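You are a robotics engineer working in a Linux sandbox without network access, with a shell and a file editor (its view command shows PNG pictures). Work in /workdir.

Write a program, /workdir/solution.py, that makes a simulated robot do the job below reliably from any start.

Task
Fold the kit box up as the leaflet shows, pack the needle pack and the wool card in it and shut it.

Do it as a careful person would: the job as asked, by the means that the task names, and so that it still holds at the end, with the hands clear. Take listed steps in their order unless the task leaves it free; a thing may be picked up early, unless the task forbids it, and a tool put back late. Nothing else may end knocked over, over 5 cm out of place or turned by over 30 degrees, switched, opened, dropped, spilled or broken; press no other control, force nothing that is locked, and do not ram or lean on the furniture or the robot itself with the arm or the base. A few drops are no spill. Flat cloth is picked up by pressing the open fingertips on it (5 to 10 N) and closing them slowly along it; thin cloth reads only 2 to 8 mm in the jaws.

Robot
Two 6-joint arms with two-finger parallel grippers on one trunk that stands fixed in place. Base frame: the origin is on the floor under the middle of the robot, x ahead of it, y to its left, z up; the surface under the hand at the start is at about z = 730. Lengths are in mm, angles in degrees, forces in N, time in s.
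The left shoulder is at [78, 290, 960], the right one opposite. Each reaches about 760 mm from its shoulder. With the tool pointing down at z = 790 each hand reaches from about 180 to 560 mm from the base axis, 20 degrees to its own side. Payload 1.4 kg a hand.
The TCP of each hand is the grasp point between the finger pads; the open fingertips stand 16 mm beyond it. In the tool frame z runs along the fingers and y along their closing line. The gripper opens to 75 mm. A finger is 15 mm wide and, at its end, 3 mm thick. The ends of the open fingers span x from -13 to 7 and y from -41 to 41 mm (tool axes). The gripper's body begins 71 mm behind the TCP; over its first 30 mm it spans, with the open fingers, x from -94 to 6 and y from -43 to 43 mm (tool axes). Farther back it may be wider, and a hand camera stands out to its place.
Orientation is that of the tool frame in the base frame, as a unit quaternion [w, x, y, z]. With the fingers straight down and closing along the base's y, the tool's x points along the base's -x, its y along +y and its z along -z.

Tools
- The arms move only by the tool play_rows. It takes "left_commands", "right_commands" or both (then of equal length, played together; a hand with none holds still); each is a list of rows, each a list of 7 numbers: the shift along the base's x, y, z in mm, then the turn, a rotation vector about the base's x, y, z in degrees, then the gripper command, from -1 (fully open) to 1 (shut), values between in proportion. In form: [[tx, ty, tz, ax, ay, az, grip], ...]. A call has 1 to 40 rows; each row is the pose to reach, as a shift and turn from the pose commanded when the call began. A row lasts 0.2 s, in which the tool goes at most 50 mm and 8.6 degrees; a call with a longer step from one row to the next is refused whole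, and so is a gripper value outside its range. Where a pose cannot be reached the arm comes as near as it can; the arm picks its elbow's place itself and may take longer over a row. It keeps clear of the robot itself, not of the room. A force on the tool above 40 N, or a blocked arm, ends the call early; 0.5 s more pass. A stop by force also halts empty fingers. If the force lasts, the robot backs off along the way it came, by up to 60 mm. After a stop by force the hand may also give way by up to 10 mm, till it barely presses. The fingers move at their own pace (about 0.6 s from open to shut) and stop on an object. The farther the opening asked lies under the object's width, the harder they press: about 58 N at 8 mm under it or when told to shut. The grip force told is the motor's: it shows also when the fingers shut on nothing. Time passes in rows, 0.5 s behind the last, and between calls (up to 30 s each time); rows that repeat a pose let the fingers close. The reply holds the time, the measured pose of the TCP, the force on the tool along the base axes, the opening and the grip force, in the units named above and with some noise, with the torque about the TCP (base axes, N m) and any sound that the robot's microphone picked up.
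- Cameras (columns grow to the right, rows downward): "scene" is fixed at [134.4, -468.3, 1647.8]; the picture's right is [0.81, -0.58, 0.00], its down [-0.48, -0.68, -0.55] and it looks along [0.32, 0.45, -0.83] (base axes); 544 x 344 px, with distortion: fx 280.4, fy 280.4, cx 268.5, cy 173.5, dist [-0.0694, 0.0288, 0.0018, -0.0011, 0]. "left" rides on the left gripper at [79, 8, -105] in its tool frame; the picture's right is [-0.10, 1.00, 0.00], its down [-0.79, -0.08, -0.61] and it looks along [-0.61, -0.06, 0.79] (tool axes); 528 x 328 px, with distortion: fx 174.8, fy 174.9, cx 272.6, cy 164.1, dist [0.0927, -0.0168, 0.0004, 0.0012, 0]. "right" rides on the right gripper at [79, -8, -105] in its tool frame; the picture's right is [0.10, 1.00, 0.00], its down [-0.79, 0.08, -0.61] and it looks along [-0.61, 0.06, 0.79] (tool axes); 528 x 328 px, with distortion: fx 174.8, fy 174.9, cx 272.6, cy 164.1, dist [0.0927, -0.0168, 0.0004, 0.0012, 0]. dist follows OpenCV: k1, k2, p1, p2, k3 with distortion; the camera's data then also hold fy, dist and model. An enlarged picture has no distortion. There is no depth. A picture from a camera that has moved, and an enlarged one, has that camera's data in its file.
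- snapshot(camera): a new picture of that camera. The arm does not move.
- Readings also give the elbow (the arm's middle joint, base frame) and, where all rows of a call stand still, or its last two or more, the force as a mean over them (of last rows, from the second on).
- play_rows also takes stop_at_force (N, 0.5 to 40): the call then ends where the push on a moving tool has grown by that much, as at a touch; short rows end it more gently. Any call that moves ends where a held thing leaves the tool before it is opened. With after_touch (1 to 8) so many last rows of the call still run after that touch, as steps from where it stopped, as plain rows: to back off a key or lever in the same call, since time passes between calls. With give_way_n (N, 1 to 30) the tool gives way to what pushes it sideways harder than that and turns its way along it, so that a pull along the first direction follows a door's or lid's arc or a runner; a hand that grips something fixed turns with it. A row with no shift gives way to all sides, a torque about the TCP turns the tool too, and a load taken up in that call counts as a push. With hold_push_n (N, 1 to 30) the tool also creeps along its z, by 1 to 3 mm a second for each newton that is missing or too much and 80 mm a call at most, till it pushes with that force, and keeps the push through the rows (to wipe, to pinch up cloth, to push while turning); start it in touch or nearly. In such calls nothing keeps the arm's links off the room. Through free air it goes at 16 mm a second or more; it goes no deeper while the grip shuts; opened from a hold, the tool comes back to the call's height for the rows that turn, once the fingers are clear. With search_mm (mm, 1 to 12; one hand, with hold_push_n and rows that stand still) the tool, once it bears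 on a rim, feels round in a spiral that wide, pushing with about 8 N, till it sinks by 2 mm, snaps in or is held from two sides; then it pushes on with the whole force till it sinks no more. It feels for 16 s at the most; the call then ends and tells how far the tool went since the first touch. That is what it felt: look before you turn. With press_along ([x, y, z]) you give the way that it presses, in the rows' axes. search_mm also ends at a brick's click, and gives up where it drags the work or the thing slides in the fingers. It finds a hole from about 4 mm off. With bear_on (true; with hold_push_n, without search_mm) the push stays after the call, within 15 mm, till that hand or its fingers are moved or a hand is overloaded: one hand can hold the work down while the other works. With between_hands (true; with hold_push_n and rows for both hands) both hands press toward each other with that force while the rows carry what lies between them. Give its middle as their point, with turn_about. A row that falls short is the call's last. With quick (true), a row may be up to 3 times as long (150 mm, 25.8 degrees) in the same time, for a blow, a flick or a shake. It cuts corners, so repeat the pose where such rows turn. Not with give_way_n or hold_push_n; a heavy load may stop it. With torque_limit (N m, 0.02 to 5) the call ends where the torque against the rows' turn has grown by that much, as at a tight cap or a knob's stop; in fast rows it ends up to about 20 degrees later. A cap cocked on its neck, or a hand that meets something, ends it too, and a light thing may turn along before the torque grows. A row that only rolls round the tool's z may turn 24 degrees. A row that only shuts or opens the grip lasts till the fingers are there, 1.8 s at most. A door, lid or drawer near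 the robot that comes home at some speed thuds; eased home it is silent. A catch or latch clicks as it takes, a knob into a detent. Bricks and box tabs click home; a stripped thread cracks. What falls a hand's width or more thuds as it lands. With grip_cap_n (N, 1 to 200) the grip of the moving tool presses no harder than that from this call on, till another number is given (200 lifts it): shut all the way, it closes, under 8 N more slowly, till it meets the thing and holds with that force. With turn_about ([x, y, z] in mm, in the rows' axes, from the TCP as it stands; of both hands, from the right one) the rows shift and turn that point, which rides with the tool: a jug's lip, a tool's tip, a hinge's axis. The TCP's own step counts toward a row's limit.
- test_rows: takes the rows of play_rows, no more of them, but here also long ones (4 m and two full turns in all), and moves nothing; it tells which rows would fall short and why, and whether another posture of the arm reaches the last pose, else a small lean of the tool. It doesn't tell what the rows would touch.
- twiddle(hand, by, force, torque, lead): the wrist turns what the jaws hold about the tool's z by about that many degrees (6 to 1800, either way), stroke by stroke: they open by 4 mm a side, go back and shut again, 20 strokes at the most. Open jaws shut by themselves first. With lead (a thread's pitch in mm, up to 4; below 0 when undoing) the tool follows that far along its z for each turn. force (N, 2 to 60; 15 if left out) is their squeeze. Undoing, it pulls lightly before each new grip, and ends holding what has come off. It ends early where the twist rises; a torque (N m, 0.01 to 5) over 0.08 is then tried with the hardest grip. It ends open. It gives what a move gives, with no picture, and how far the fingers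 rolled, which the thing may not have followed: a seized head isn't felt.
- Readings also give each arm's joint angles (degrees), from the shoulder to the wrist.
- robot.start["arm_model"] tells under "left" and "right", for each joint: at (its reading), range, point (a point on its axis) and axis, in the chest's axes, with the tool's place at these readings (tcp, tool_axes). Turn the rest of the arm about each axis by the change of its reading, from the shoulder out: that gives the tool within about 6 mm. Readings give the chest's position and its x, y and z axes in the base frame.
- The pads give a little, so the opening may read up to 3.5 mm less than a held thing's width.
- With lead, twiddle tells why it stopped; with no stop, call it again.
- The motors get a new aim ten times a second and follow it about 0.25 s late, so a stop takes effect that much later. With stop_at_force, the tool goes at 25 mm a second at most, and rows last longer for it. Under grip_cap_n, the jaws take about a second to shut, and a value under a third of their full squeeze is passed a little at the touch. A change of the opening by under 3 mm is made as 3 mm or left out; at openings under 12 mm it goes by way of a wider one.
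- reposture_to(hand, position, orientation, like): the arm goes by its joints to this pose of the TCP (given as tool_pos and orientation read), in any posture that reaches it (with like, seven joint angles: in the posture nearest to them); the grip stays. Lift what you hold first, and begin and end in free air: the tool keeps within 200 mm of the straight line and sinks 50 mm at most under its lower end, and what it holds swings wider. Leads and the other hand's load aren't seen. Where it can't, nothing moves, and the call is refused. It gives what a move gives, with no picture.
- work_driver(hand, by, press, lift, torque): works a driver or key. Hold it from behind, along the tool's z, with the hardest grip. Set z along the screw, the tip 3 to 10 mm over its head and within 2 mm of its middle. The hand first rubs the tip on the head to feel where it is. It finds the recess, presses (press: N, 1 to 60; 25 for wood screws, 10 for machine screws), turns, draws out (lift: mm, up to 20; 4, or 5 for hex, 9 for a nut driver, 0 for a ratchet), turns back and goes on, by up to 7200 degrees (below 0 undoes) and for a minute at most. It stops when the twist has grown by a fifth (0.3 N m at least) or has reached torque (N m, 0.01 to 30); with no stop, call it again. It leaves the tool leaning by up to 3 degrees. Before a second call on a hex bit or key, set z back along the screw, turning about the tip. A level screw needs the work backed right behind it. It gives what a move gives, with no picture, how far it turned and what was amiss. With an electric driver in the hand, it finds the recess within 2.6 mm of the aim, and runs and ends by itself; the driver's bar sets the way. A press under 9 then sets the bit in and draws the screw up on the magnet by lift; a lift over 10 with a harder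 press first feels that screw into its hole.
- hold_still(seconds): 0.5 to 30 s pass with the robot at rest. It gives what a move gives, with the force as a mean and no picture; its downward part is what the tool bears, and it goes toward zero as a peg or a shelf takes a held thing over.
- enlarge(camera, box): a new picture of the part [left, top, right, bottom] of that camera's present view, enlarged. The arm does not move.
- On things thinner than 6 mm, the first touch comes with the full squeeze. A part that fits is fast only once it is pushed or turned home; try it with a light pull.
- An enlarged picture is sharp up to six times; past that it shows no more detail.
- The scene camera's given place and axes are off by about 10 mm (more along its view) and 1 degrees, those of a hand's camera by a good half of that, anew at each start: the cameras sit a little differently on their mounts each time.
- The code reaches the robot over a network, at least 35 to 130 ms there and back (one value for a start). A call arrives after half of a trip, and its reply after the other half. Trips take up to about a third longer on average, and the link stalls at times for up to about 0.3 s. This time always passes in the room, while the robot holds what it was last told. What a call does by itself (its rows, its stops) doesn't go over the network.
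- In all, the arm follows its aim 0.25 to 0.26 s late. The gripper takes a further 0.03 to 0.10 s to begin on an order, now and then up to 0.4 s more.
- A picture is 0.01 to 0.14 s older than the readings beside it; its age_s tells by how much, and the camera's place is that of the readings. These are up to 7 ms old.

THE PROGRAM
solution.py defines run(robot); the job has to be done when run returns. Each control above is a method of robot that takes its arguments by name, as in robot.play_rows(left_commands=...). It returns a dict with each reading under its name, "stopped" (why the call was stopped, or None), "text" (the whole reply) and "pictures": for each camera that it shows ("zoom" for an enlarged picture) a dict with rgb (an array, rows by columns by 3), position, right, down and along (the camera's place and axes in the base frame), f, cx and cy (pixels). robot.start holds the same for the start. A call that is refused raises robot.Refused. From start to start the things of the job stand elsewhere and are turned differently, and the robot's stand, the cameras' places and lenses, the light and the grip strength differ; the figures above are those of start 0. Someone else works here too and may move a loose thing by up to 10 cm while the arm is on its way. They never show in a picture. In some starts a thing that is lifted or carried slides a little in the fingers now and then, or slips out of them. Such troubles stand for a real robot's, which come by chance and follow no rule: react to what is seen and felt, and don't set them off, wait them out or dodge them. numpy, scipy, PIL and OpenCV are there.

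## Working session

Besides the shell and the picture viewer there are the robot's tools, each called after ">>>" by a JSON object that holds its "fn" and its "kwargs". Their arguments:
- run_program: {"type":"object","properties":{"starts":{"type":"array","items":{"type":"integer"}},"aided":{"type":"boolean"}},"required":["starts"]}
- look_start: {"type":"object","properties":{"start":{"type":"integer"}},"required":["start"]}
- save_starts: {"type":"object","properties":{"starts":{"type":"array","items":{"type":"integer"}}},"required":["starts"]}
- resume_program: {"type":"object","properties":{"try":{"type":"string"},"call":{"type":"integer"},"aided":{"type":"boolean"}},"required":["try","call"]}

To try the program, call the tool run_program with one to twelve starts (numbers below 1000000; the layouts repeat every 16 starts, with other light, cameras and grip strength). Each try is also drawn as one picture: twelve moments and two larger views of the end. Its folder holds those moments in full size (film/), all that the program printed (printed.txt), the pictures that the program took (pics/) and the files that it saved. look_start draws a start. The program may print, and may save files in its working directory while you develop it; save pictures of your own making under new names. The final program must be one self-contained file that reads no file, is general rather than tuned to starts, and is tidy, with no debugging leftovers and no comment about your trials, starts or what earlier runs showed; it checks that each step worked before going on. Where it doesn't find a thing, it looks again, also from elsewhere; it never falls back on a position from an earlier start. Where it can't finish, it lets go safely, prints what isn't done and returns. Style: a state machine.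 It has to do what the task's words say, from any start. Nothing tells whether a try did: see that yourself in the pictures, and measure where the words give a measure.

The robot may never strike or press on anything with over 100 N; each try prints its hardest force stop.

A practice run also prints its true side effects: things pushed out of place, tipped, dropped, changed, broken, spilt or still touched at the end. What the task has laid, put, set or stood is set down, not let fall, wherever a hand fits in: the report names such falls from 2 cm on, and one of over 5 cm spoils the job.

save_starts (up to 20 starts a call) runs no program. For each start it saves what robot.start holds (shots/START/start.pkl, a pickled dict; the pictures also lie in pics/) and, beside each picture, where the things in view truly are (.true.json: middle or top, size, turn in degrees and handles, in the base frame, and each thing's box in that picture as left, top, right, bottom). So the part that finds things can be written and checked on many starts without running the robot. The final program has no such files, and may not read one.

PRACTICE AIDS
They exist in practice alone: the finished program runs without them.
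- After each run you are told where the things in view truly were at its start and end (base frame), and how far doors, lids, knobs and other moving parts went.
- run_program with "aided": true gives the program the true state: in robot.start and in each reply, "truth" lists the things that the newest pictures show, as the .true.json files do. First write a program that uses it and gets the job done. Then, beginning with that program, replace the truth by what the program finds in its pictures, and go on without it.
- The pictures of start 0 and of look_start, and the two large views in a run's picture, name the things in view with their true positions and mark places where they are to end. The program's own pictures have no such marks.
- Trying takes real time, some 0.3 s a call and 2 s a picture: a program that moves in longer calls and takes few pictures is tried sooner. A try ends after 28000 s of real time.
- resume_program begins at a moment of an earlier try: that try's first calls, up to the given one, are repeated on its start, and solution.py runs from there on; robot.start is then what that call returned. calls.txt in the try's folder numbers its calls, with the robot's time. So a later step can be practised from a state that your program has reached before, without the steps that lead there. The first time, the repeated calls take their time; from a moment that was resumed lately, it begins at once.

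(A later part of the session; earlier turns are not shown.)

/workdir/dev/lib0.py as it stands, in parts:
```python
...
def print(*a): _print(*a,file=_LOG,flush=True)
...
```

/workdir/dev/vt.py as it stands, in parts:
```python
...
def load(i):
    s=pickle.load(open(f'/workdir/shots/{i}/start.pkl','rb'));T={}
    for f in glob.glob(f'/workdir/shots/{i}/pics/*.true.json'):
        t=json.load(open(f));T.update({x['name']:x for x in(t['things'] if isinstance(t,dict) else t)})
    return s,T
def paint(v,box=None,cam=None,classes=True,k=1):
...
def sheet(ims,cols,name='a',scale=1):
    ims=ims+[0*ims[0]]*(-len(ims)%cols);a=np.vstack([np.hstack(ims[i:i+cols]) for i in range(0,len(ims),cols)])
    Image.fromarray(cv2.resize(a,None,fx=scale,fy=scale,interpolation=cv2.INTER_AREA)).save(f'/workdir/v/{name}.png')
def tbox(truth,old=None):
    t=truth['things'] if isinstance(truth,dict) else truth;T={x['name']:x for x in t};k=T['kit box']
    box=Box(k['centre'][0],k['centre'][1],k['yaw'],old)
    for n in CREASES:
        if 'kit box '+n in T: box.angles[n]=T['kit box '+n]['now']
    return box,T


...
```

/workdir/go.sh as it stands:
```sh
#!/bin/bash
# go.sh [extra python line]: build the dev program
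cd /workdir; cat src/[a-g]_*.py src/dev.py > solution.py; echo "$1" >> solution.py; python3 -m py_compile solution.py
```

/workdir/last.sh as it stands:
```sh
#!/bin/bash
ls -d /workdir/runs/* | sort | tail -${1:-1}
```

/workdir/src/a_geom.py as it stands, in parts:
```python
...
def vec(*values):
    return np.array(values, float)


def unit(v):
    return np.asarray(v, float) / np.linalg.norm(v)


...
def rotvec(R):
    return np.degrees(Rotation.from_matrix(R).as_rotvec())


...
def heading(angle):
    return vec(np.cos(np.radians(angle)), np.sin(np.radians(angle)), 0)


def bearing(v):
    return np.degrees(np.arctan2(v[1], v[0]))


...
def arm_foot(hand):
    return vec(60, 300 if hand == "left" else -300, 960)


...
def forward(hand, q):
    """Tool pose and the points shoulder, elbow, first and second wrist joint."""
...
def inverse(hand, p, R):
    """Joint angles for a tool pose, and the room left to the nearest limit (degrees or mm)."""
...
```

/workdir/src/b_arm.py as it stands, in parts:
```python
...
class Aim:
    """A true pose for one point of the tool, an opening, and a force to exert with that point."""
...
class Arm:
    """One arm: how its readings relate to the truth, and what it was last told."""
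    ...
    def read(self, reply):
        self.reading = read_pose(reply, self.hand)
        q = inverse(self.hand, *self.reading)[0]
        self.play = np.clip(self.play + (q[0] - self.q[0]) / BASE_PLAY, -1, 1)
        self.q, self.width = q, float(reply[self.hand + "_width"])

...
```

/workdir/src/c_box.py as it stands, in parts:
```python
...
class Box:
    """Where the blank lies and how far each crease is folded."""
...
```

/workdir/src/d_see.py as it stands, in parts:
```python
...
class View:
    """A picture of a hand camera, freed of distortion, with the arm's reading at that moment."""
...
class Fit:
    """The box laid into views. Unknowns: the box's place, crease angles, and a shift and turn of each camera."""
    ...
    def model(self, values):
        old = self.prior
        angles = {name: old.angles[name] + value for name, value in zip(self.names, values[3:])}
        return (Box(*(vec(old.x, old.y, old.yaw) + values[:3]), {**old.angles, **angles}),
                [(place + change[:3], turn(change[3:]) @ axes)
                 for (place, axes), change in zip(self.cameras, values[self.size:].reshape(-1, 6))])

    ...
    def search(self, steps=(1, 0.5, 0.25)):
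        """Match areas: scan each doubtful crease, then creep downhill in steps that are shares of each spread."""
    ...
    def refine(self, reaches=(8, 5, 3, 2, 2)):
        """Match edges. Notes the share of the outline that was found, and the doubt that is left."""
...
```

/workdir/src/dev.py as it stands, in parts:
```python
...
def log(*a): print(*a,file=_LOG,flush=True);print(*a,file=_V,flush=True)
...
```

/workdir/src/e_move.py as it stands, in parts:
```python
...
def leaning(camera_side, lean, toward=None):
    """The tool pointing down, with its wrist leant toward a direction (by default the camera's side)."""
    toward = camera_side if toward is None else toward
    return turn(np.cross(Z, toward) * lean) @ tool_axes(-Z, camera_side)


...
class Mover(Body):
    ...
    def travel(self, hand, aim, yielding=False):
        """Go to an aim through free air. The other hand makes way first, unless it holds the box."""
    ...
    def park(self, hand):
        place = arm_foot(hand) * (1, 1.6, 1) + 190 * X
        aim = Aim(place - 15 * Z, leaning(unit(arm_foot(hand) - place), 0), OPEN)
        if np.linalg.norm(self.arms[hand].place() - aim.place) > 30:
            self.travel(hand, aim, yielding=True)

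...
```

```bash
cd /workdir; f=runs/070_start15/calls_log.txt; grep -v "settle\|travel" $f | cut -c1-170 | awk 'NR>3 && NR<20'; echo ...; grep -v "settle\|travel" $f | awk '/d28 peak158/,/slide to/' | cut -c1-150;  grep -v "settle\|travel" $f | awk '/d16 peak91 N23/,/see/' | cut -c1-250
cat > t16.py <<'E'
exec(open('dev/vt.py').read())
run=sys.argv[1];ims=[]
for n in sys.argv[2:]:
    f=sorted(x for x in glob.glob(f'runs/{run}*/p*.pkl') if int(x[-8:-4])>=int(n))[0]
    d=pickle.load(open(f,'rb'));a=Arm.__new__(Arm);vars(a).update(d['arms'][d['hand']]);v=View(a,d['pic'],d['other']);B=Box(*d['box']);T=tbox(list(d['truth'].values()),B.angles)[0]
    B=Box(B.x,B.y,B.yaw,T.angles);F=Fit([v],B).search().refine();box,c=F.model(F.values);print(f,F.share,F.count)
    ims+=[paint(v,box,c[0],False),paint(v)]
sheet(ims,2)
E
ls runs/070*/p0[23]*.pkl | xargs -n1 basename | tr '\n' ' '
```

```text
   #67 slide/press:1176 r[   2.5 -131.9   -0.2] m[-2.5  1.9  3.2] w0.0 | [443, 50] -23.0 t0 
   #73 slide/press:1176 l[ -7.  230.2  -1.3] m[ 7.  -0.2  4.3] w0.0 r[   2.6 -131.9   -0.3] m[-2.6  1.9  3.3] w0.0 | [443, 50] -23.0 t0 
   #74 arrange/slide:1217 l[-165.8  203.2   -3.1] m[9.7 2.9 6.1] w0.0 r[  -9.3 -121.1   -0.6] m[ 1.8 -0.7  3.6] w0.0 | [413, 69] -12.0 t0 
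   #75 arrange/slide:1229 l[-166.3  203.4   34.8] m[ 2.4  0.6 -0.9] w0.0 r[ -11.  -124.9   32. ] m[1.8 3.7 3.3] w0.0 | [412, 69] -11.0 t0 
  slide to (385,70,0)
  see l (406,73,-10) err[-6.4  3.9  0.6] q1.00/162/1
STATE sides 79 171.9
   #88 slide/press:1176 r[  -0.2 -127.5   -0.4] m[ 0.2 -2.5  3.4] w0.0 | [412, 69] -11.0 t0 
   #92 slide/press:1176 l[  0.8 229.   -1. ] m[-0.8  1.   4. ] w0.0 r[  -0.2 -127.5   -0.5] m[ 0.2 -2.5  3.5] w0.0 | [412, 69] -11.0 t0 
   #93 arrange/slide:1217 l[-66.9 213.4  -1.3] m[-1.9  4.4  4.3] w0.0 r[   4.5 -137.5   -0.4] m[-0.3  2.8  3.4] w0.0 | [398, 63] -5.0 t0 
   #94 arrange/slide:1229 l[-67.2 214.1  32.3] m[ 0.1 -0.3  2.4] w0.0 r[   1.9 -138.1   31.8] m[2.6 0.7 3.7] w0.0 | [398, 63] -5.0 t0 
  slide to (385,70,0)
  see l (392,67,-3) err[-6.4  3.9  1.7] q0.99/148/1
STATE sides 98 209.7
  stroke rs l cam+1 tilt0 roll33 d10 peak39 N19 room16
   #105 sides/stroke:1260 l[115.7  22.7   0.6] m[-1.7  2.3  0.4] w74.6 | [398, 63] -5.0 t0 
...
  stroke rs l cam+1 tilt0 roll45 d28 peak158 N18 room35
   #186 sides/stroke:1260 l[59.8 22.1  1.6] m[-1.1  2.9  1.4] w74.6 | [387, 66] -4.0 t0 rs=52
   #187 sides/stroke:1261 l[59.1 21.4 -2.7] m[-0.4  3.6  5.7] w74.6 | [387, 66] -4.0 t0 rs=52
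   #188 sides/stroke:1262 l[55.2 20.7 -2.6] m[3.5 4.3 5.6] w55.4 | [388, 66] -4.0 t0 rs=52
   #189 sides/stroke:1264 l[49.4 21.4 -4.6] m[9.3 3.6 8.3] w39.9 | [388, 66] -4.0 t0 rs=83
   #190 sides/stroke:1264 l[50.5 21.  -5.3] m[8.1 4.  9.6] w19.8 | [388, 66] -4.0 t0 rs=120
   #191 sides/stroke:1264 l[52.9 20.4 -6. ] m[ 5.8  4.6 10.8] w14.5 | [386, 66] -4.0 t0 rs=128
   #192 sides/stroke:1264 l[53.6 20.  -7.2] m[ 5.   5.  12.3] w11.6 | [386, 66] -4.0 t0 rs=134
   #193 sides/stroke:1266 l[56.7 19.2 -3.9] m[2.  5.8 9.1] w11.6 | [386, 66] -4.0 t0 rs=135
  NOTE sides/stroke:1266 row 1 (left hand): the arm was blocked (hand on something o
   #194 sides/stroke:1266 l[70.8 18.7  9.7] m[-12.1   6.3  -4.6] w11.2 | [383, 65] -5.0 t0 rs=124
   #195 sides/stroke:1267 l[62.3 19.1 24. ] m[0.4 0.2 0.5] w11.2 | [383, 64] -5.0 t0 rs=124
   #196 sides/stroke:1268 l[62.3 15.9 -0.1] m[-3.7  9.1  5.3] w74.2 | [380, 64] -5.0 t0 rs=75
   #197 sides/stroke:1269 l[64.2 16.6  4.3] m[-5.5  8.4  0.9] w74.6 | [380, 64] -5.0 t0 rs=75
   #198 sides/stroke:1270 l[45.5 21.3 49.5] m[13.1  3.7  9.8] w74.9 | [376, 66] -5.0 t0 rs=75
  see l (372,67,-4) err[-4.2  1.2  1.1] rs=77/75 q0.98/313/2
STATE sides 204 370.4
  stroke rs l cam+1 tilt0 roll45 d47 peak166 N23 room17
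   #211 sides/stroke:1260 l[36.7 25.7  1.1] m[ 3.2 -0.7  1.9] w74.9 | [376, 66] -5.0 t0 rs=75
   #212 sides/stroke:1261 l[35.4 25.  -2.2] m[4.4 0.  5.2] w74.9 | [376, 66] -5.0 t0 rs=75
   #213 sides/stroke:1262 l[31.  25.  -2.8] m[8.8 0.  5.8] w52.8 | [376, 65] -5.0 t0 rs=83
   #214 sides/stroke:1264 l[27.8 24.8 -3.7] m[12.   0.2  7.4] w43.6 | [376, 65] -5.0 t0 rs=126
   #215 sides/stroke:1264 l[24.8 25.2 -5.5] m[15.  -0.2  9.8] w36.3 | [376, 65] -5.0 t0 rs=135
   #216 sides/stroke:1264 l[26.6 23.4 -6.8] m[13.2  1.6 11.7] w30.0 | [376, 66] -5.0 t0 rbe=-7 rfe=-7 rs=138
   #217 sides/stroke:1264 l[29.4 22.2 -8.5] m[10.5  2.8 13.7] w25.4 | [376, 66] -5.0 t0 rbe=-13 rfe=-13 rs=141
  NOTE sides/stroke:1266 row 1 (left hand): the arm was blocked (hand on something o
   #218 sides/stroke:1266 l[48.6 22.9 11. ] m[-8.8  2.1 -5.9] w18.8 | [374, 65] -5.0 t0 rbe=-4 rfe=-4 rs=133
  NOTE sides/stroke:1266 row 5 (left hand): the arm was blocked (hand on something o
   #219 sides/stroke:1266 l[56.  19.1 10.2] m[-16.2   5.9  -5.1] w12.2 | [368, 65] -5.0 t0 rbe=-4 rfe=-4 rs=130
   #220 sides/stroke:1267 l[46.7 17.7 23.1] m[1.5 1.7 2.5] w12.2 | [366, 64] -6.0 t0 rbe=-4 rfe=-4 rs=133
   #221 sides/stroke:1268 l[45.4 11.2 -1.3] m[-5.6 13.8  6.5] w73.6 | [365, 63] -6.0 t0 rbe=-4 rfe=-4 rs=82
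   #222 sides/stroke:1269 l[48.6 13.3  3.5] m[-8.8 11.7  1.7] w74.2 | [364, 63] -6.0 t0 rbe=-4 rfe=-4 rs=82
   #223 sides/stroke:1270 l[27.7 20.7 47.5] m[12.1  4.3 11.8] w74.6 | [358, 65] -6.0 t0 rbe=-4 rfe=-4 rs=82
  see l (353,67,-5) err[-4.7  1.9  1.1] rs=84/82 q0.95/277/2
STATE sides 229 410.4
   #238 slide/press:1176 r[   1.2 -130.9   -0.3] m[-1.2  0.9  3.3] w0.0 | [358, 65] -6.0 t0 rbe=-4 rfe=-4 rs=82
   #242 slide/press:1176 l[  0.4 230.7  -0.9] m[-0.4 -0.7  3.9] w0.0 r[   1.4 -131.1   -0.3] m[-1.4  1.1  3.3] w0.0 | [358, 65] -6.0 t0 rbe=-4 rfe=-4 
   #243 arrange/slide:1217 l[  7.6 233.9  -1.3] m[5.3 1.5 4.3] w0.0 r[  20.9 -130.5   -0.6] m[26.7  7.6  3.6] w0.0 | [371, 65] -4.0 t0 rbe=-4 rfe=-4 r
   #244 arrange/slide:1226 l[ 11.  234.9  -1.3] m[1.9 0.5 4.3] w0.0 r[  30.2 -129.1   -0.7] m[17.4  6.2  3.7] w0.0 | [377, 65] -3.0 t0 rbe=-4 rfe=-4 r
   #245 arrange/slide:1226 l[ 14.  235.6  -1. ] m[-1.1 -0.1  4. ] w0.0 r[  37.9 -127.9   -0.7] m[9.7 5.  3.7] w0.0 | [383, 65] -3.0 t0 rbe=-4 rfe=-4 r
   #246 arrange/slide:1226 l[ 15.6 236.4  -1.1] m[-2.7 -1.   4.1] w0.0 r[  44.9 -126.7   -0.6] m[2.7 3.9 3.6] w0.0 | [388, 65] -2.0 t0 rbe=-4 rfe=-4 r
   #247 arrange/slide:1229 l[ 14.7 235.5  38.9] m[ 0.8  1.  -4. ] w0.0 r[  42.7 -127.7   32.2] m[2.5 1.2 3.2] w0.0 | [390, 66] -2.0 t0 rbe=-4 rfe=-4 r
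  slide to (385,70,0)
  stroke ls l cam+1 tilt15 roll45 d16 peak91 N23 room10
   #366 sides/stroke:1260 l[-81.2  30.7   0.3] m[10.3 -5.7  2.7] w74.9 | [385, 64] -3.0 t0 ls=32 rbe=-10 rfe=-10 rs=84
  NOTE sides/stroke:1261  left hand out of reach, approached as far as the arm can: row 3 (row 3: the arm would meet the robot's body; s
   #367 sides/stroke:1261 l[-85.4  31.4  -2.2] m[14.5 -6.4  5.2] w74.9 | [385, 64] -3.0 t0 ls=32 rbe=-10 rfe=-10 rs=84
  NOTE sides/stroke:1262  left hand out of reach, approached as far as the arm can: row 1 (row 1: the arm would meet the robot's body; s
   #368 sides/stroke:1262 l[-86.9  30.4  -3. ] m[16.  -5.4  6. ] w54.5 | [381, 64] -3.0 t0 ls=32 rbe=-10 rfe=-10 rs=84
  NOTE sides/stroke:1264 row 5 (left hand): the force on the tool passed its limit a
   #369 sides/stroke:1264 l[-81.9  28.8  -0.5] m[11.  -3.8  4.1] w51.5 | [381, 64] -3.0 t0 ls=38 rbe=-10 rfe=-10 rs=84
   #370 sides/stroke:1264 l[-84.9  29.9  -4.6] m[14.  -4.9  8.9] w45.9 | [381, 64] -3.0 t0 ls=61 rbe=-10 rfe=-10 rs=84
  NOTE sides/stroke:1264 row 2 (left hand): the held thing left the tool; the comman
   #371 sides/stroke:1264 l[-92.6  30.2   3.2] m[21.7 -5.2  1.7] w41.2 | [381, 66] -2.0 t0 ls=36 rbe=-10 rfe=-10 rs=84
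  NOTE sides/stroke:1264 row 1 (left hand): the held thing left the tool; the comman
   #372 sides/stroke:1264 l[-89.9  29.1   1.2] m[19.  -4.1  3.6] w41.2 | [381, 66] -2.0 t0 ls=36 rbe=-10 rfe=-10 rs=84
   #373 sides/stroke:1264 l[-85.2  30.8  -5.2] m[14.2 -5.8 10.1] w39.9 | [381, 66] -2.0 t0 ls=36 rbe=-10 rfe=-10 rs=84
   #374 sides/stroke:1264 l[-85.8  31.1  -6.1] m[14.9 -6.1 11.2] w39.6 | [381, 66] -2.0 t0 ls=36 rbe=-10 rfe=-10 rs=84
   #375 sides/stroke:1267 l[-85.7  31.1  -6.1] m[14.8 -6.1 11.2] w39.6 | [381, 66] -2.0 t0 ls=36 rbe=-10 rfe=-10 rs=84
   #376 sides/stroke:1268 l[-88.1  30.6  -0.5] m[17.2 -5.6  5.6] w73.6 | [381, 66] -2.0 t0 ls=36 rbe=-10 rfe=-10 rs=84
   #377 sides/stroke:1269 l[-86.1  27.6   3.1] m[15.2 -2.6  2. ] w74.2 | [385, 63] -2.0 t0 ls=36 rbe=-10 rfe=-10 rs=84
   #378 sides/stroke:1270 l[-71.3  25.7  55.3] m[ 0.4 -0.7  4. ] w74.6 | [395, 59] -2.0 t0 ls=36 rbe=-10 rfe=-10 rs=84
  see l (389,63,-1) err[-5.7  3.6  0.7] ls=34/36 q0.89/263/2
p0202.pkl p0204.pkl p0227.pkl p0229.pkl p0251.pkl p0274.pkl p0276.pkl p0295.pkl p0297.pkl p0299.pkl p0302.pkl p0304.pkl p0320.pkl p0322.pkl p0324.pkl p0339.pkl p0341.pkl p0357.pkl p0359.pkl p0361.pkl p0381.pkl p0383.pkl p0399.pkl 
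```

```bash
cd /workdir; f=runs/070_start15/calls_log.txt; grep -B7 "#366" $f | cut -c1-150; python3 t16.py 070 274 276 320 324; grep -h "meet the robot" runs/070*/* -a | head -3 | cut -c1-300
```

```text
  see l (378,66,-2) err[-6.8  1.7  0.1] ls=30/32 q0.94/235/2
STATE sides 361 638.5
  stroke ls l cam+1 tilt15 roll45 d16 peak91 N23 room10
   #362 approach/travel:998 l[-109.5   18.2   51.5] m[ 1.4  1.  -3.6] w74.9 | [385, 64] -2.0 t0 ls=32 rbe=-10 rfe=-10 rs=84
   #363 approach/travel:998 l[-71.8  24.2  12.5] m[ 0.8  0.8 -3.5] w74.9 | [385, 64] -2.0 t0 ls=32 rbe=-10 rfe=-10 rs=84
   #364 approach/settle:380 l[-68.8  22.8   9.3] m[-2.1  2.2 -0.3] w74.9 | [385, 64] -2.0 t0 ls=32 rbe=-10 rfe=-10 rs=84
   #365 approach/settle:380 l[-70.8  25.3  10. ] m[-0.1 -0.3 -1. ] w74.9 | [385, 64] -2.0 t0 ls=32 rbe=-10 rfe=-10 rs=84
   #366 sides/stroke:1260 l[-81.2  30.7   0.3] m[10.3 -5.7  2.7] w74.9 | [385, 64] -3.0 t0 ls=32 rbe=-10 rfe=-10 rs=84
runs/070_start15/p0274.pkl 0.9939024390243902 163
runs/070_start15/p0276.pkl 0.9824561403508771 168
runs/070_start15/p0320.pkl 0.9836065573770492 120
runs/070_start15/p0324.pkl 0.9097744360902256 121
  NOTE sides/stroke:1261  left hand out of reach, approached as far as the arm can: row 3 (row 3: the arm would meet the robot's body; s
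  NOTE sides/stroke:1262  left hand out of reach, approached as far as the arm can: row 1 (row 1: the arm would meet the robot's body; s
  NOTE sides/stroke:1261  left hand out of reach, approached as far as the arm can: row 3 (row 3: the arm would meet the robot's body; sgrep: runs/070_start15/film: Is a directory
grep: runs/070_start15/pics: Is a directory
```

View /workdir/v/a.png

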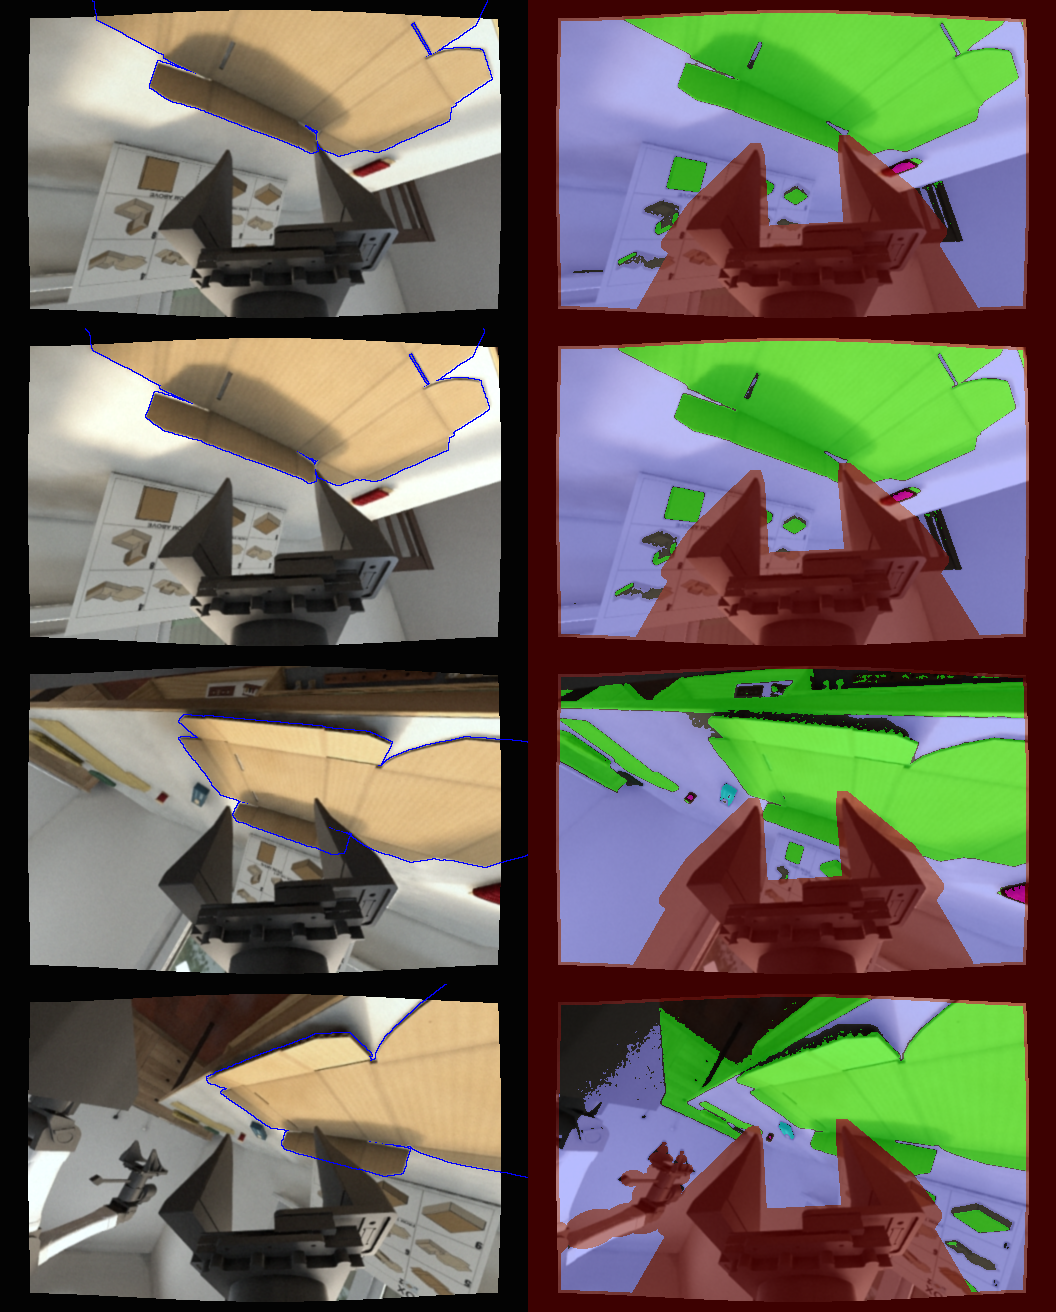

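```bash
cd /workdir; cat > dev/x3.py <<'E'
STOP_AT='sides'
_run=run
def run(robot):
    _run(robot);j=JOB;rng=np.random.default_rng(0);out=[]
    j.park('right')
    for h,sg,n in(('left',1,900),('right',-1,300)):
        arm=j.arms[h];p=vec(370,sg*200,860);j.travel(h,Aim(p,leaning(unit((arm_foot(h)-p)*(1,1,0)),0),75))
        p0,R0=arm.command;k=0
        while k<n:
            p=vec(rng.uniform(150,380),sg*rng.uniform(-120,450),rng.uniform(630,900));home=bearing(arm_foot(h)-p)
            R=leaning(heading(home+rng.uniform(-110,110)),rng.uniform(0,50),heading(rng.uniform(0,360)));q,room=inverse(h,p,R)
            if room<3: continue
            w=vec(*forward(h,q)[2][2:])
            if not 150<w[:,0].min()<310: continue
            k+=1;r=robot.test_rows(**{h+'_commands':[[*map(float,p-p0),*map(float,rotvec(R@R0.T)),-1.]]})
            out.append((h,p,R,r['text']))
        j.park(h)
    pickle.dump(out,open('probe.pkl','wb'));log(Counter(re.sub(r'[-\d.]+','#',o[3])[:230] for o in out).most_common(8))
E
./go.sh "$(cat dev/x3.py)"
```

```text
(no output)
```

>>> {"fn": "resume_program", "kwargs": {"try": "066_start15", "call": 61}}

```text
start 15: the program ran to its end; ended at 246 s after 1204 calls; force stops 0; side effects: none; picture: runs/071_start15/film.png
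truly, at the start (base frame, mm): kit box middle [443.0, 50.0, 731.0], turned -23.0 degrees; needle pack middle [490.0, -221.0, 740.0], turned -45.0 degrees; kit box inside top [443.0, 52.0, 733.0], turned -23.0 degrees; wool card middle [515.0, 435.0, 739.0], turned -1.0 degrees; kit box left back ear middle [379.0, 187.0, 731.0], turned to 0.0 degrees (shut 90.0, open 0.0); kit box left lid wing middle [427.0, 276.0, 731.0], turned to 0.0 degrees (shut 90.0, open 0.0); kit box back wall middle [482.0, 144.0, 731.0], turned to -0.0 degrees (shut 90.0, open 0.0); kit box left side middle [339.0, 93.0, 731.0], turned to -0.0 degrees (shut 90.0, open 0.0); kit box lid middle [520.0, 234.0, 731.0], turned to 0.0 degrees (shut 90.0, open 0.0); kit box left front ear middle [300.0, -1.0, 731.0], turned to -0.0 degrees (shut 90.0, open 0.0); kit box inner wall middle [381.0, -97.0, 731.0], turned to -0.0 degrees (shut 90.0, open 0.0); kit box wall top middle [392.0, -71.0, 731.0], turned to -0.0 degrees (shut 90.0, open 0.0); kit box front wall middle [403.0, -44.0, 731.0], turned to -0.0 degrees (shut 90.0, open 0.0); kit box lid flap middle [556.0, 319.0, 731.0], turned to 0.0 degrees (shut 90.0, open 0.0); kit box right back ear middle [585.0, 100.0, 731.0], turned to 0.0 degrees (shut 90.0, open 0.0); kit box right lid wing middle [615.0, 197.0, 731.0], turned to 0.0 degrees (shut 90.0, open 0.0)
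truly, at the end (base frame, mm): kit box middle [443.0, 50.0, 731.0], turned -23.0 degrees; needle pack middle [490.0, -221.0, 740.0], turned -45.0 degrees; kit box inside top [443.0, 52.0, 733.0], turned -23.0 degrees; wool card middle [515.0, 435.0, 739.0], turned -1.0 degrees; kit box left lid wing middle [427.0, 276.0, 731.0], turned to 0.0 degrees (shut 90.0, open 0.0); thread reel middle [577.0, -490.0, 751.0], turned -90.0 degrees; kit box left back ear middle [379.0, 187.0, 731.0], turned to 0.0 degrees (shut 90.0, open 0.0); kit box lid flap middle [556.0, 319.0, 731.0], turned to 0.0 degrees (shut 90.0, open 0.0); yellow t-shirt middle [465.0, -760.0, 732.0], its own corners (two of the hem, then the upper outer ends) [[283.0, -895.0, 732.0], [283.0, -626.0, 735.0], [553.0, -551.0, 733.0], [553.0, -969.0, 733.0]], the middle of its top edge [626.0, -760.0, 732.0], 100% lying open; kit box lid middle [520.0, 234.0, 731.0], turned to 0.0 degrees (shut 90.0, open 0.0)
truly, parts that move: kit box left back ear turns from 90 (shut) to 0 (open) degrees: 0 at the start, 0 to 0 on the way, 0 at the end; kit box left lid wing turns from 90 (shut) to 0 (open) degrees: 0 at the start, 0 to 0 on the way, 0 at the end; kit box back wall turns from 90 (shut) to 0 (open) degrees: -0 at the start, -0 to -0 on the way, -0 at the end; kit box left side turns from 90 (shut) to 0 (open) degrees: -0 at the start, -0 to -0 on the way, -0 at the end; kit box lid turns from 90 (shut) to 0 (open) degrees: 0 at the start, 0 to 0 on the way, 0 at the end; kit box left front ear turns from 90 (shut) to 0 (open) degrees: -0 at the start, -0 to -0 on the way, -0 at the end; kit box inner wall turns from 90 (shut) to 0 (open) degrees: -0 at the start, -0 to -0 on the way, -0 at the end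; kit box wall top turns from 90 (shut) to 0 (open) degrees: -0 at the start, -0 to -0 on the way, -0 at the end
```

```bash
cd /workdir; cat $(./last.sh)/log.txt
```

```text
resumed /workdir/runs/066_start15/st_133.0.pkl
== sides #61 t=133.0 real=0 [443, 50] -23.0 t0 
END sides #61 t=133.0 real=0 [443, 50] -23.0 t0  ([515.0, 435.0, 739.0], -1.0) ([490.0, -221.0, 740.0], -45.0)
[('every row is in reach', 731), ("left hand would fall short: row # (row #: the arm would meet the robot's body; short by # mm and # degrees; no clear posture reaches the last pose from here; it does with the tool turned by [#, #, #] degrees about the base axes)", 224), ("left hand would fall short: row # (row #: the arm would meet the robot's body; short by # mm and # degrees; no clear posture reaches the last pose from here)", 123), ("right hand would fall short: row # (row #: the arm would meet the robot's body; short by # mm and # degrees; no clear posture reaches the last pose from here; it does with the tool turned by [#, #, #] degrees about the base axes)", 60), ("left hand would fall short: row # (row #: the arm would meet the robot's body; short by # mm and # degrees; another posture of the arm reaches the last pose)", 26), ("right hand would fall short: row # (row #: the arm would meet the robot's body; short by # mm and # degrees; no clear posture reaches the last pose from here)", 24), ("right hand would fall short: row # (row #: the arm would meet the robot's body; short by # mm and # degrees; another posture of the arm reaches the last pose)", 12)]
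```

```bash
cd /workdir && wc -l src/*.py && cat src/a_geom.py && cat src/b_arm.py
```

```text
  164 src/a_geom.py
  224 src/b_arm.py
  171 src/c_box.py
  339 src/d_see.py
  111 src/dev.py
  174 src/e_move.py
  390 src/f_fold.py
  335 src/g_job.py
 1908 total
"""Fold the kit box, pack the needle pack and the wool card in it, and shut it.

The hand cameras are first calibrated on the flat blank. From then on a hinged model of the box is laid into their
pictures after every fold, and a state machine picks the next step from the measured crease angles. The joints are
soft, so forces are exerted by commanding the arm beyond its aim by what the joints give.
"""
import copy
import re
from collections import Counter, namedtuple
from functools import cached_property
from itertools import product

import cv2
import numpy as np
from scipy.linalg import block_diag
from scipy.ndimage import map_coordinates
from scipy.optimize import least_squares
from scipy.spatial.distance import cdist
from scipy.spatial.transform import Rotation

X, Y, Z = np.eye(3)
TABLE = 730.0
HANDS = ("left", "right")


class Trouble(Exception):
    """A step cannot be done or has not worked."""


# ---------------------------------------------------------------- geometry

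def vec(*values):
    return np.array(values, float)


def unit(v):
    return np.asarray(v, float) / np.linalg.norm(v)


def turn(rotvec):
    """Rotation matrix of a rotation vector in degrees."""
    x, y, z = np.radians(rotvec)
    angle = np.sqrt(x * x + y * y + z * z)
    if angle < 1e-12:
        return np.eye(3)
    k = np.array([[0, -z, y], [z, 0, -x], [-y, x, 0]]) / angle
    return np.eye(3) + np.sin(angle) * k + (1 - np.cos(angle)) * k @ k


def rotvec(R):
    return np.degrees(Rotation.from_matrix(R).as_rotvec())


def tool_axes(along, camera_side):
    """Tool orientation with the fingers along one direction and the camera's side toward another."""
    z = unit(along)
    x = unit(camera_side - z * (camera_side @ z))
    return np.column_stack([x, np.cross(z, x), z])


def cosd(angle):
    return np.cos(np.radians(angle))


def sind(angle):
    return np.sin(np.radians(angle))


def asind(value):
    return np.degrees(np.arcsin(np.clip(value, -1, 1)))


def heading(angle):
    return vec(np.cos(np.radians(angle)), np.sin(np.radians(angle)), 0)


def bearing(v):
    return np.degrees(np.arctan2(v[1], v[0]))


def wrapped(angle):
    return (angle + 180) % 360 - 180


# ---------------------------------------------------------------- arm kinematics

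JOINT_RANGE = vec([-148, 173], [-88, 118], [2, 175], [-88, 88], [2, 178], [-118, 118])
UPPER_ARM, FOREARM, FOREARM_BEND, WRIST_LINK = 264.0, 252.24, 13.76, 73.5
WRIST_IN_TOOL = vec(-44, 0, -166.5)
STIFFNESS = vec(70, 68, 68, 9.6, 9.6, 9.6)          # N m per radian
FRICTION_LAG = vec(0.15, 0.65, 0.55, 0.4, 0.38, 0.35)  # degrees
BASE_PLAY = 0.13                                   # degrees, in the first joint


def other(hand):
    return HANDS[1 - HANDS.index(hand)]


def arm_foot(hand):
    return vec(60, 300 if hand == "left" else -300, 960)


def joint_room(q):
    return min(np.min(q - JOINT_RANGE[:, 0]), np.min(JOINT_RANGE[:, 1] - q))


def forward(hand, q):
    """Tool pose and the points shoulder, elbow, first and second wrist joint."""
    sign = -1 if hand == "left" else 1
    out = heading(sign * q[0])

    def link(angle):
        return out * np.sin(np.radians(angle)) + Z * np.cos(np.radians(angle))

    pitch = q[1] + q[2] + q[3]
    shoulder = arm_foot(hand) + 20 * out
    elbow = shoulder + UPPER_ARM * link(q[1])
    wrist = elbow + FOREARM * link(q[1] + q[2] - FOREARM_BEND)
    centre = wrist + WRIST_LINK * link(pitch)
    axis = link(pitch - 90)
    R = np.column_stack([-axis, vec(-out[1], out[0], 0), link(pitch)])
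    R = turn(axis * sign * (90 - q[4])) @ R @ turn(Z * sign * q[5])
    return centre - R @ WRIST_IN_TOOL, R, (shoulder, elbow, wrist, centre)


def inverse(hand, p, R):
    """Joint angles for a tool pose, and the room left to the nearest limit (degrees or mm)."""
    sign = -1 if hand == "left" else 1
    centre = p + R @ WRIST_IN_TOOL - arm_foot(hand)
    swing = bearing(centre)
    out = heading(swing)

    def link(angle):
        return out * np.sin(np.radians(angle)) + Z * np.cos(np.radians(angle))

    z = R[:, 2]
    pitch = np.degrees(np.arctan2(z @ out, z[2])) % 360
    wrist = centre - WRIST_LINK * link(pitch) - 20 * out
    reach = np.linalg.norm(wrist)
    bend = np.arccos(np.clip((reach ** 2 - UPPER_ARM ** 2 - FOREARM ** 2) / (2 * UPPER_ARM * FOREARM), -1, 1))
    q2 = np.degrees(np.arctan2(wrist @ out, wrist[2])
                    - np.arctan2(FOREARM * np.sin(bend), UPPER_ARM + FOREARM * np.cos(bend)))
    q3 = np.degrees(bend) + FOREARM_BEND
    axis = link(pitch - 90)
    side = np.degrees(np.arctan2(np.cross(link(pitch), z) @ axis, link(pitch) @ z))
    roll = (turn(axis * side) @ np.column_stack([-axis, vec(-out[1], out[0], 0), link(pitch)])).T @ R
    q = vec(sign * swing, q2, q3, pitch - q2 - q3, 90 - sign * side,
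            sign * np.degrees(np.arctan2(roll[1, 0], roll[0, 0])))
    return q, min(joint_room(q), UPPER_ARM + FOREARM - reach)


def give(hand, q, point, force):
    """How far the joints give (degrees) when a point of the tool exerts a force."""
    sign = -1 if hand == "left" else 1
    p, R, (shoulder, elbow, wrist, centre) = forward(hand, q)
    level = heading(sign * q[0] + 90)
    axes = vec(sign * Z, level, level, level, sign * np.cross(level, unit(centre - wrist)), sign * R[:, 2])
    levers = p + R @ point - vec(arm_foot(hand), shoulder, elbow, wrist, centre, centre)
    return np.degrees((axes * np.cross(levers, force)).sum(1) / 1000 / STIFFNESS)


def read_pose(reply, hand):
    w, x, y, z = reply[hand + "_orientation"]
    return vec(*reply[hand + "_tool_pos"]), Rotation.from_quat([x, y, z, w]).as_matrix()


# ---------------------------------------------------------------- motion

TIP = vec(0, 0, 16)
OPEN = 75.0
LAG_ALLOWED, LAG_PER_NEWTON = 53.0, 4.0


class Aim:
    """A true pose for one point of the tool, an opening, and a force to exert with that point."""

    def __init__(self, place, R, width=None, point=TIP, force=(0, 0, 0)):
        self.place, self.R, self.width = np.asarray(place, float), R, width
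        self.point, self.force = np.asarray(point, float), np.asarray(force, float)

    @property
    def tcp(self):
        return self.place - self.R @ self.point

    def but(self, shift=(0, 0, 0), **changes):
        new = Aim(**{**vars(self), **changes})
        new.place = new.place + shift
        return new

    def about(self, point):
        return self.but(place=self.tcp + self.R @ point, point=point)

    def steps_to(self, goal, stride, swing):
        start = self.about(goal.point)
        rotation = rotvec(goal.R @ start.R.T)
        count = int(np.ceil(max(np.linalg.norm(goal.place - start.place) / stride, np.linalg.norm(rotation) / swing,
                                np.linalg.norm(goal.force - start.force) / 5, 1e-6)))
        width = start.width if goal.width is None else goal.width
        return [Aim(start.place + (goal.place - start.place) * t, turn(rotation * t) @ start.R, width, goal.point,
                    start.force + (goal.force - start.force) * t) for t in np.arange(1, count + 1) / count]


class Arm:
    """One arm: how its readings relate to the truth, and what it was last told."""

    def __init__(self, hand, reply):
        self.hand = hand
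        self.errors = np.zeros(18)   # joint zeros, the foot's shift and turn, the camera's shift and turn
        self.command = read_pose(reply, hand)
        self.q = inverse(hand, *self.command)[0]
        self.play = 0.0
        self.drift = np.zeros(6)
        self.trim = np.zeros(6)
        self.unsure = False          # after a stop, the commanded pose is known only roughly
        self.read(reply)
        self.aim = Aim(*self.pose(), self.width, np.zeros(3))

    def read(self, reply):
        self.reading = read_pose(reply, self.hand)
        q = inverse(self.hand, *self.reading)[0]
        self.play = np.clip(self.play + (q[0] - self.q[0]) / BASE_PLAY, -1, 1)
        self.q, self.width = q, float(reply[self.hand + "_width"])

    def true_pose(self, q, play, errors):
        p, R, _ = forward(self.hand, q + errors[:6] - BASE_PLAY * play * np.eye(6)[0])
        foot, tilt = arm_foot(self.hand), turn(errors[9:12])
        return foot + errors[6:9] + tilt @ (p - foot), tilt @ R

    def pose(self):
        return self.true_pose(self.q, self.play, self.errors)

    def place(self, point=TIP):
        p, R = self.pose()
        return p + R @ point

    def joints(self, aim):
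        foot, tilt = arm_foot(self.hand), turn(self.errors[9:12])
        q, room = inverse(self.hand, foot + tilt.T @ (aim.tcp - foot - self.errors[6:9]), tilt.T @ aim.R)
        q = q - self.errors[:6]
        return q, min(room, joint_room(q))

    def room(self, aims):
        """How far these aims are from the limits of the joints and from the trunk, also as commanded."""
        least = np.inf
        for aim in aims:
            q, room = self.joints(aim)
            if room < 0:
                return room
            q = q + give(self.hand, q, aim.point, aim.force)
            wrist = vec(*forward(self.hand, q)[2][2:])
            trunk = np.hypot(wrist[:, 0] - 140, np.maximum(abs(wrist[:, 2] - 910) - 20, 0)).min() - 85
            least = min(least, room, joint_room(q), trunk)
        return least

    def aim_at(self, q, width):
        return Aim(*self.true_pose(q, 0, self.errors), width, np.zeros(3)).about(TIP)

    def reachable(self, aim):
        """The aim, or the nearest one within the limits of the joints."""
        q, room = self.joints(aim)
        q[2] = max(q[2], FOREARM_BEND + 14)
        return aim if room > 3 else self.aim_at(np.clip(q, JOINT_RANGE[:, 0] + 3, JOINT_RANGE[:, 1] - 3), aim.width)

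    def bearable(self, aim):
        """The aim with no more force than the arm exerts before it lags its command so far that it counts as blocked."""
        q = self.joints(aim)[0]
        beyond = forward(self.hand, q + give(self.hand, q, aim.point, aim.force))[0] - forward(self.hand, q)[0]
        excess = np.linalg.norm(beyond) - LAG_PER_NEWTON * np.linalg.norm(aim.force)
        return aim.but(force=aim.force * LAG_ALLOWED / max(LAG_ALLOWED, excess))

    def rest(self):
        """Take the measured pose as the aim."""
        self.aim = Aim(*self.pose(), self.aim.width, np.zeros(3))
        self.trim[:] = 0

    def regain(self):
        """In free air, tell the commanded pose from the reading."""
        self.command, self.unsure = forward(self.hand, self.q + FRICTION_LAG * self.drift)[:2], False

    def path(self, aims, stride=30, swing=6):
        steps = [self.aim]
        for aim in aims:
            steps += steps[-1].steps_to(aim, stride, swing)
        return steps[1:]

    def order(self, aim):
        """The pose to command so that friction and the soft joints leave the tool at the aim."""
        q = self.joints(aim)[0]
        self.drift = np.clip(self.drift + (q - self.joints(self.aim)[0]) / 0.15, -1, 1)
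        self.aim = aim
        lead = FRICTION_LAG * self.drift + self.trim
        lead[0] += BASE_PLAY * self.drift[0]
        if aim.force.any():
            lead += give(self.hand, q, aim.point, aim.force)
        return forward(self.hand, q + lead)[:2]

    def miss(self):
        p, R = self.pose()
        return self.aim.place - p - R @ self.aim.point, rotvec(self.aim.R @ R.T)

    def correct(self):
        lag = self.joints(self.aim)[0] - self.q
        lag[0] += BASE_PLAY * self.play
        off = abs(lag) > vec(0.07, 0.08, 0.1, 0.2, 0.2, 0.3)
        self.drift[off] = np.sign(lag[off])
        self.trim[off] = np.clip(self.trim + lag, -2.5, 2.5)[off]


class Body:
    """Both arms, moved along true poses."""

    def __init__(self, robot):
        self.robot = robot
        self.arms = {hand: Arm(hand, robot.start) for hand in HANDS}
        self.carrying = []   # tool points that cover what a hand carries
        self.clicks = 0

    def take(self, reply):
        self.clicks += sum(line.count("click") for line in reply["text"].splitlines() if line.startswith("heard"))
        for arm in self.arms.values():
            arm.read(reply)
        return reply

    def move(self, hand, *aims, **options):
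        return self.move_both({hand: aims}, **options)

    def move_both(self, aims, stride=30, swing=6, **options):
        """Play the ways; False if the robot stopped on them."""
        paths = {hand: self.arms[hand].path(way, stride, swing) for hand, way in aims.items()}
        for hand, path in paths.items():
            if min(self.arms[hand].joints(aim)[1] for aim in path) < -2:
                raise Trouble(f"the {hand} hand cannot reach a pose that it needs")
        count = max(map(len, paths.values()))
        for first in range(0, count, 20):
            if not self.play({hand: [path[min(i, len(path) - 1)] for i in range(first, min(first + 20, count))]
                              for hand, path in paths.items()}, options):
                return False
        return True

    def play(self, paths, options):
        arms = [self.arms[hand] for hand in paths]
        poses, steps_done = [[arm.command for arm in arms]], []
        rows = {arm.hand + "_commands": [] for arm in arms}
        for index, aims in enumerate(zip(*paths.values())):
            goals = [arm.order(aim) for arm, aim in zip(arms, aims)]
            steps = [(p - p0, rotvec(R @ R0.T)) for (p0, R0), (p, R) in zip(poses[-1], goals)]
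            parts = 1 + int(max(max(np.linalg.norm(d) / 48, np.linalg.norm(r) / 8.4) for d, r in steps))
            for t in np.arange(1, parts + 1) / parts:
                steps_done.append(index)
                for arm, (p0, R0), (d, r) in zip(arms, poses[-1], steps):
                    row = [*(p0 + d * t - arm.command[0]), *rotvec(turn(r * t) @ R0 @ arm.command[1].T),
                           np.clip(1 - 2 * arm.aim.width / OPEN, -1, 1)]
                    rows[arm.hand + "_commands"].append([float(v) for v in row])
            poses.append(goals)
        reply = self.take(self.robot.play_rows(**rows, **options))
        stopped = reply["stopped"] or ""
        short = "approached as far as" in reply["text"]
        for arm, goal in zip(arms, poses[-1]):
            arm.command = arm.reading if stopped or short else goal
            arm.unsure |= bool(stopped or short)
        if "left the tool" in stopped and not self.carrying:
            row = re.search(r"row (\d+)", stopped)
            first = steps_done[min(int(row.group(1)), len(steps_done)) - 1] if row else -1
            return self.play({hand: path[first:] for hand, path in paths.items()}, options)
        if stopped or short:
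            for arm in arms:
                arm.rest()
                arm.drift[:] = 0
        return not (stopped or short)

    def settle(self, *hands, within=1.0):
        """Work off what the tool trails its aim by, in free air."""
        for _ in range(4):
            late = [self.arms[hand] for hand in hands
                    if any(np.linalg.norm(m) > within * k for m, k in zip(self.arms[hand].miss(), (1, 0.8)))]
            if not late:
                return
            for arm in late:
                arm.correct()
            self.play({arm.hand: [arm.aim] for arm in late}, {})

    def grip(self, hand, width, cap=None):
        options = {} if cap is None else {"grip_cap_n": cap}
        self.move(hand, self.arms[hand].aim.but(width=width), **options)
        return self.arms[hand].width

    def wait(self, seconds):
        self.take(self.robot.hold_still(seconds=seconds))
```

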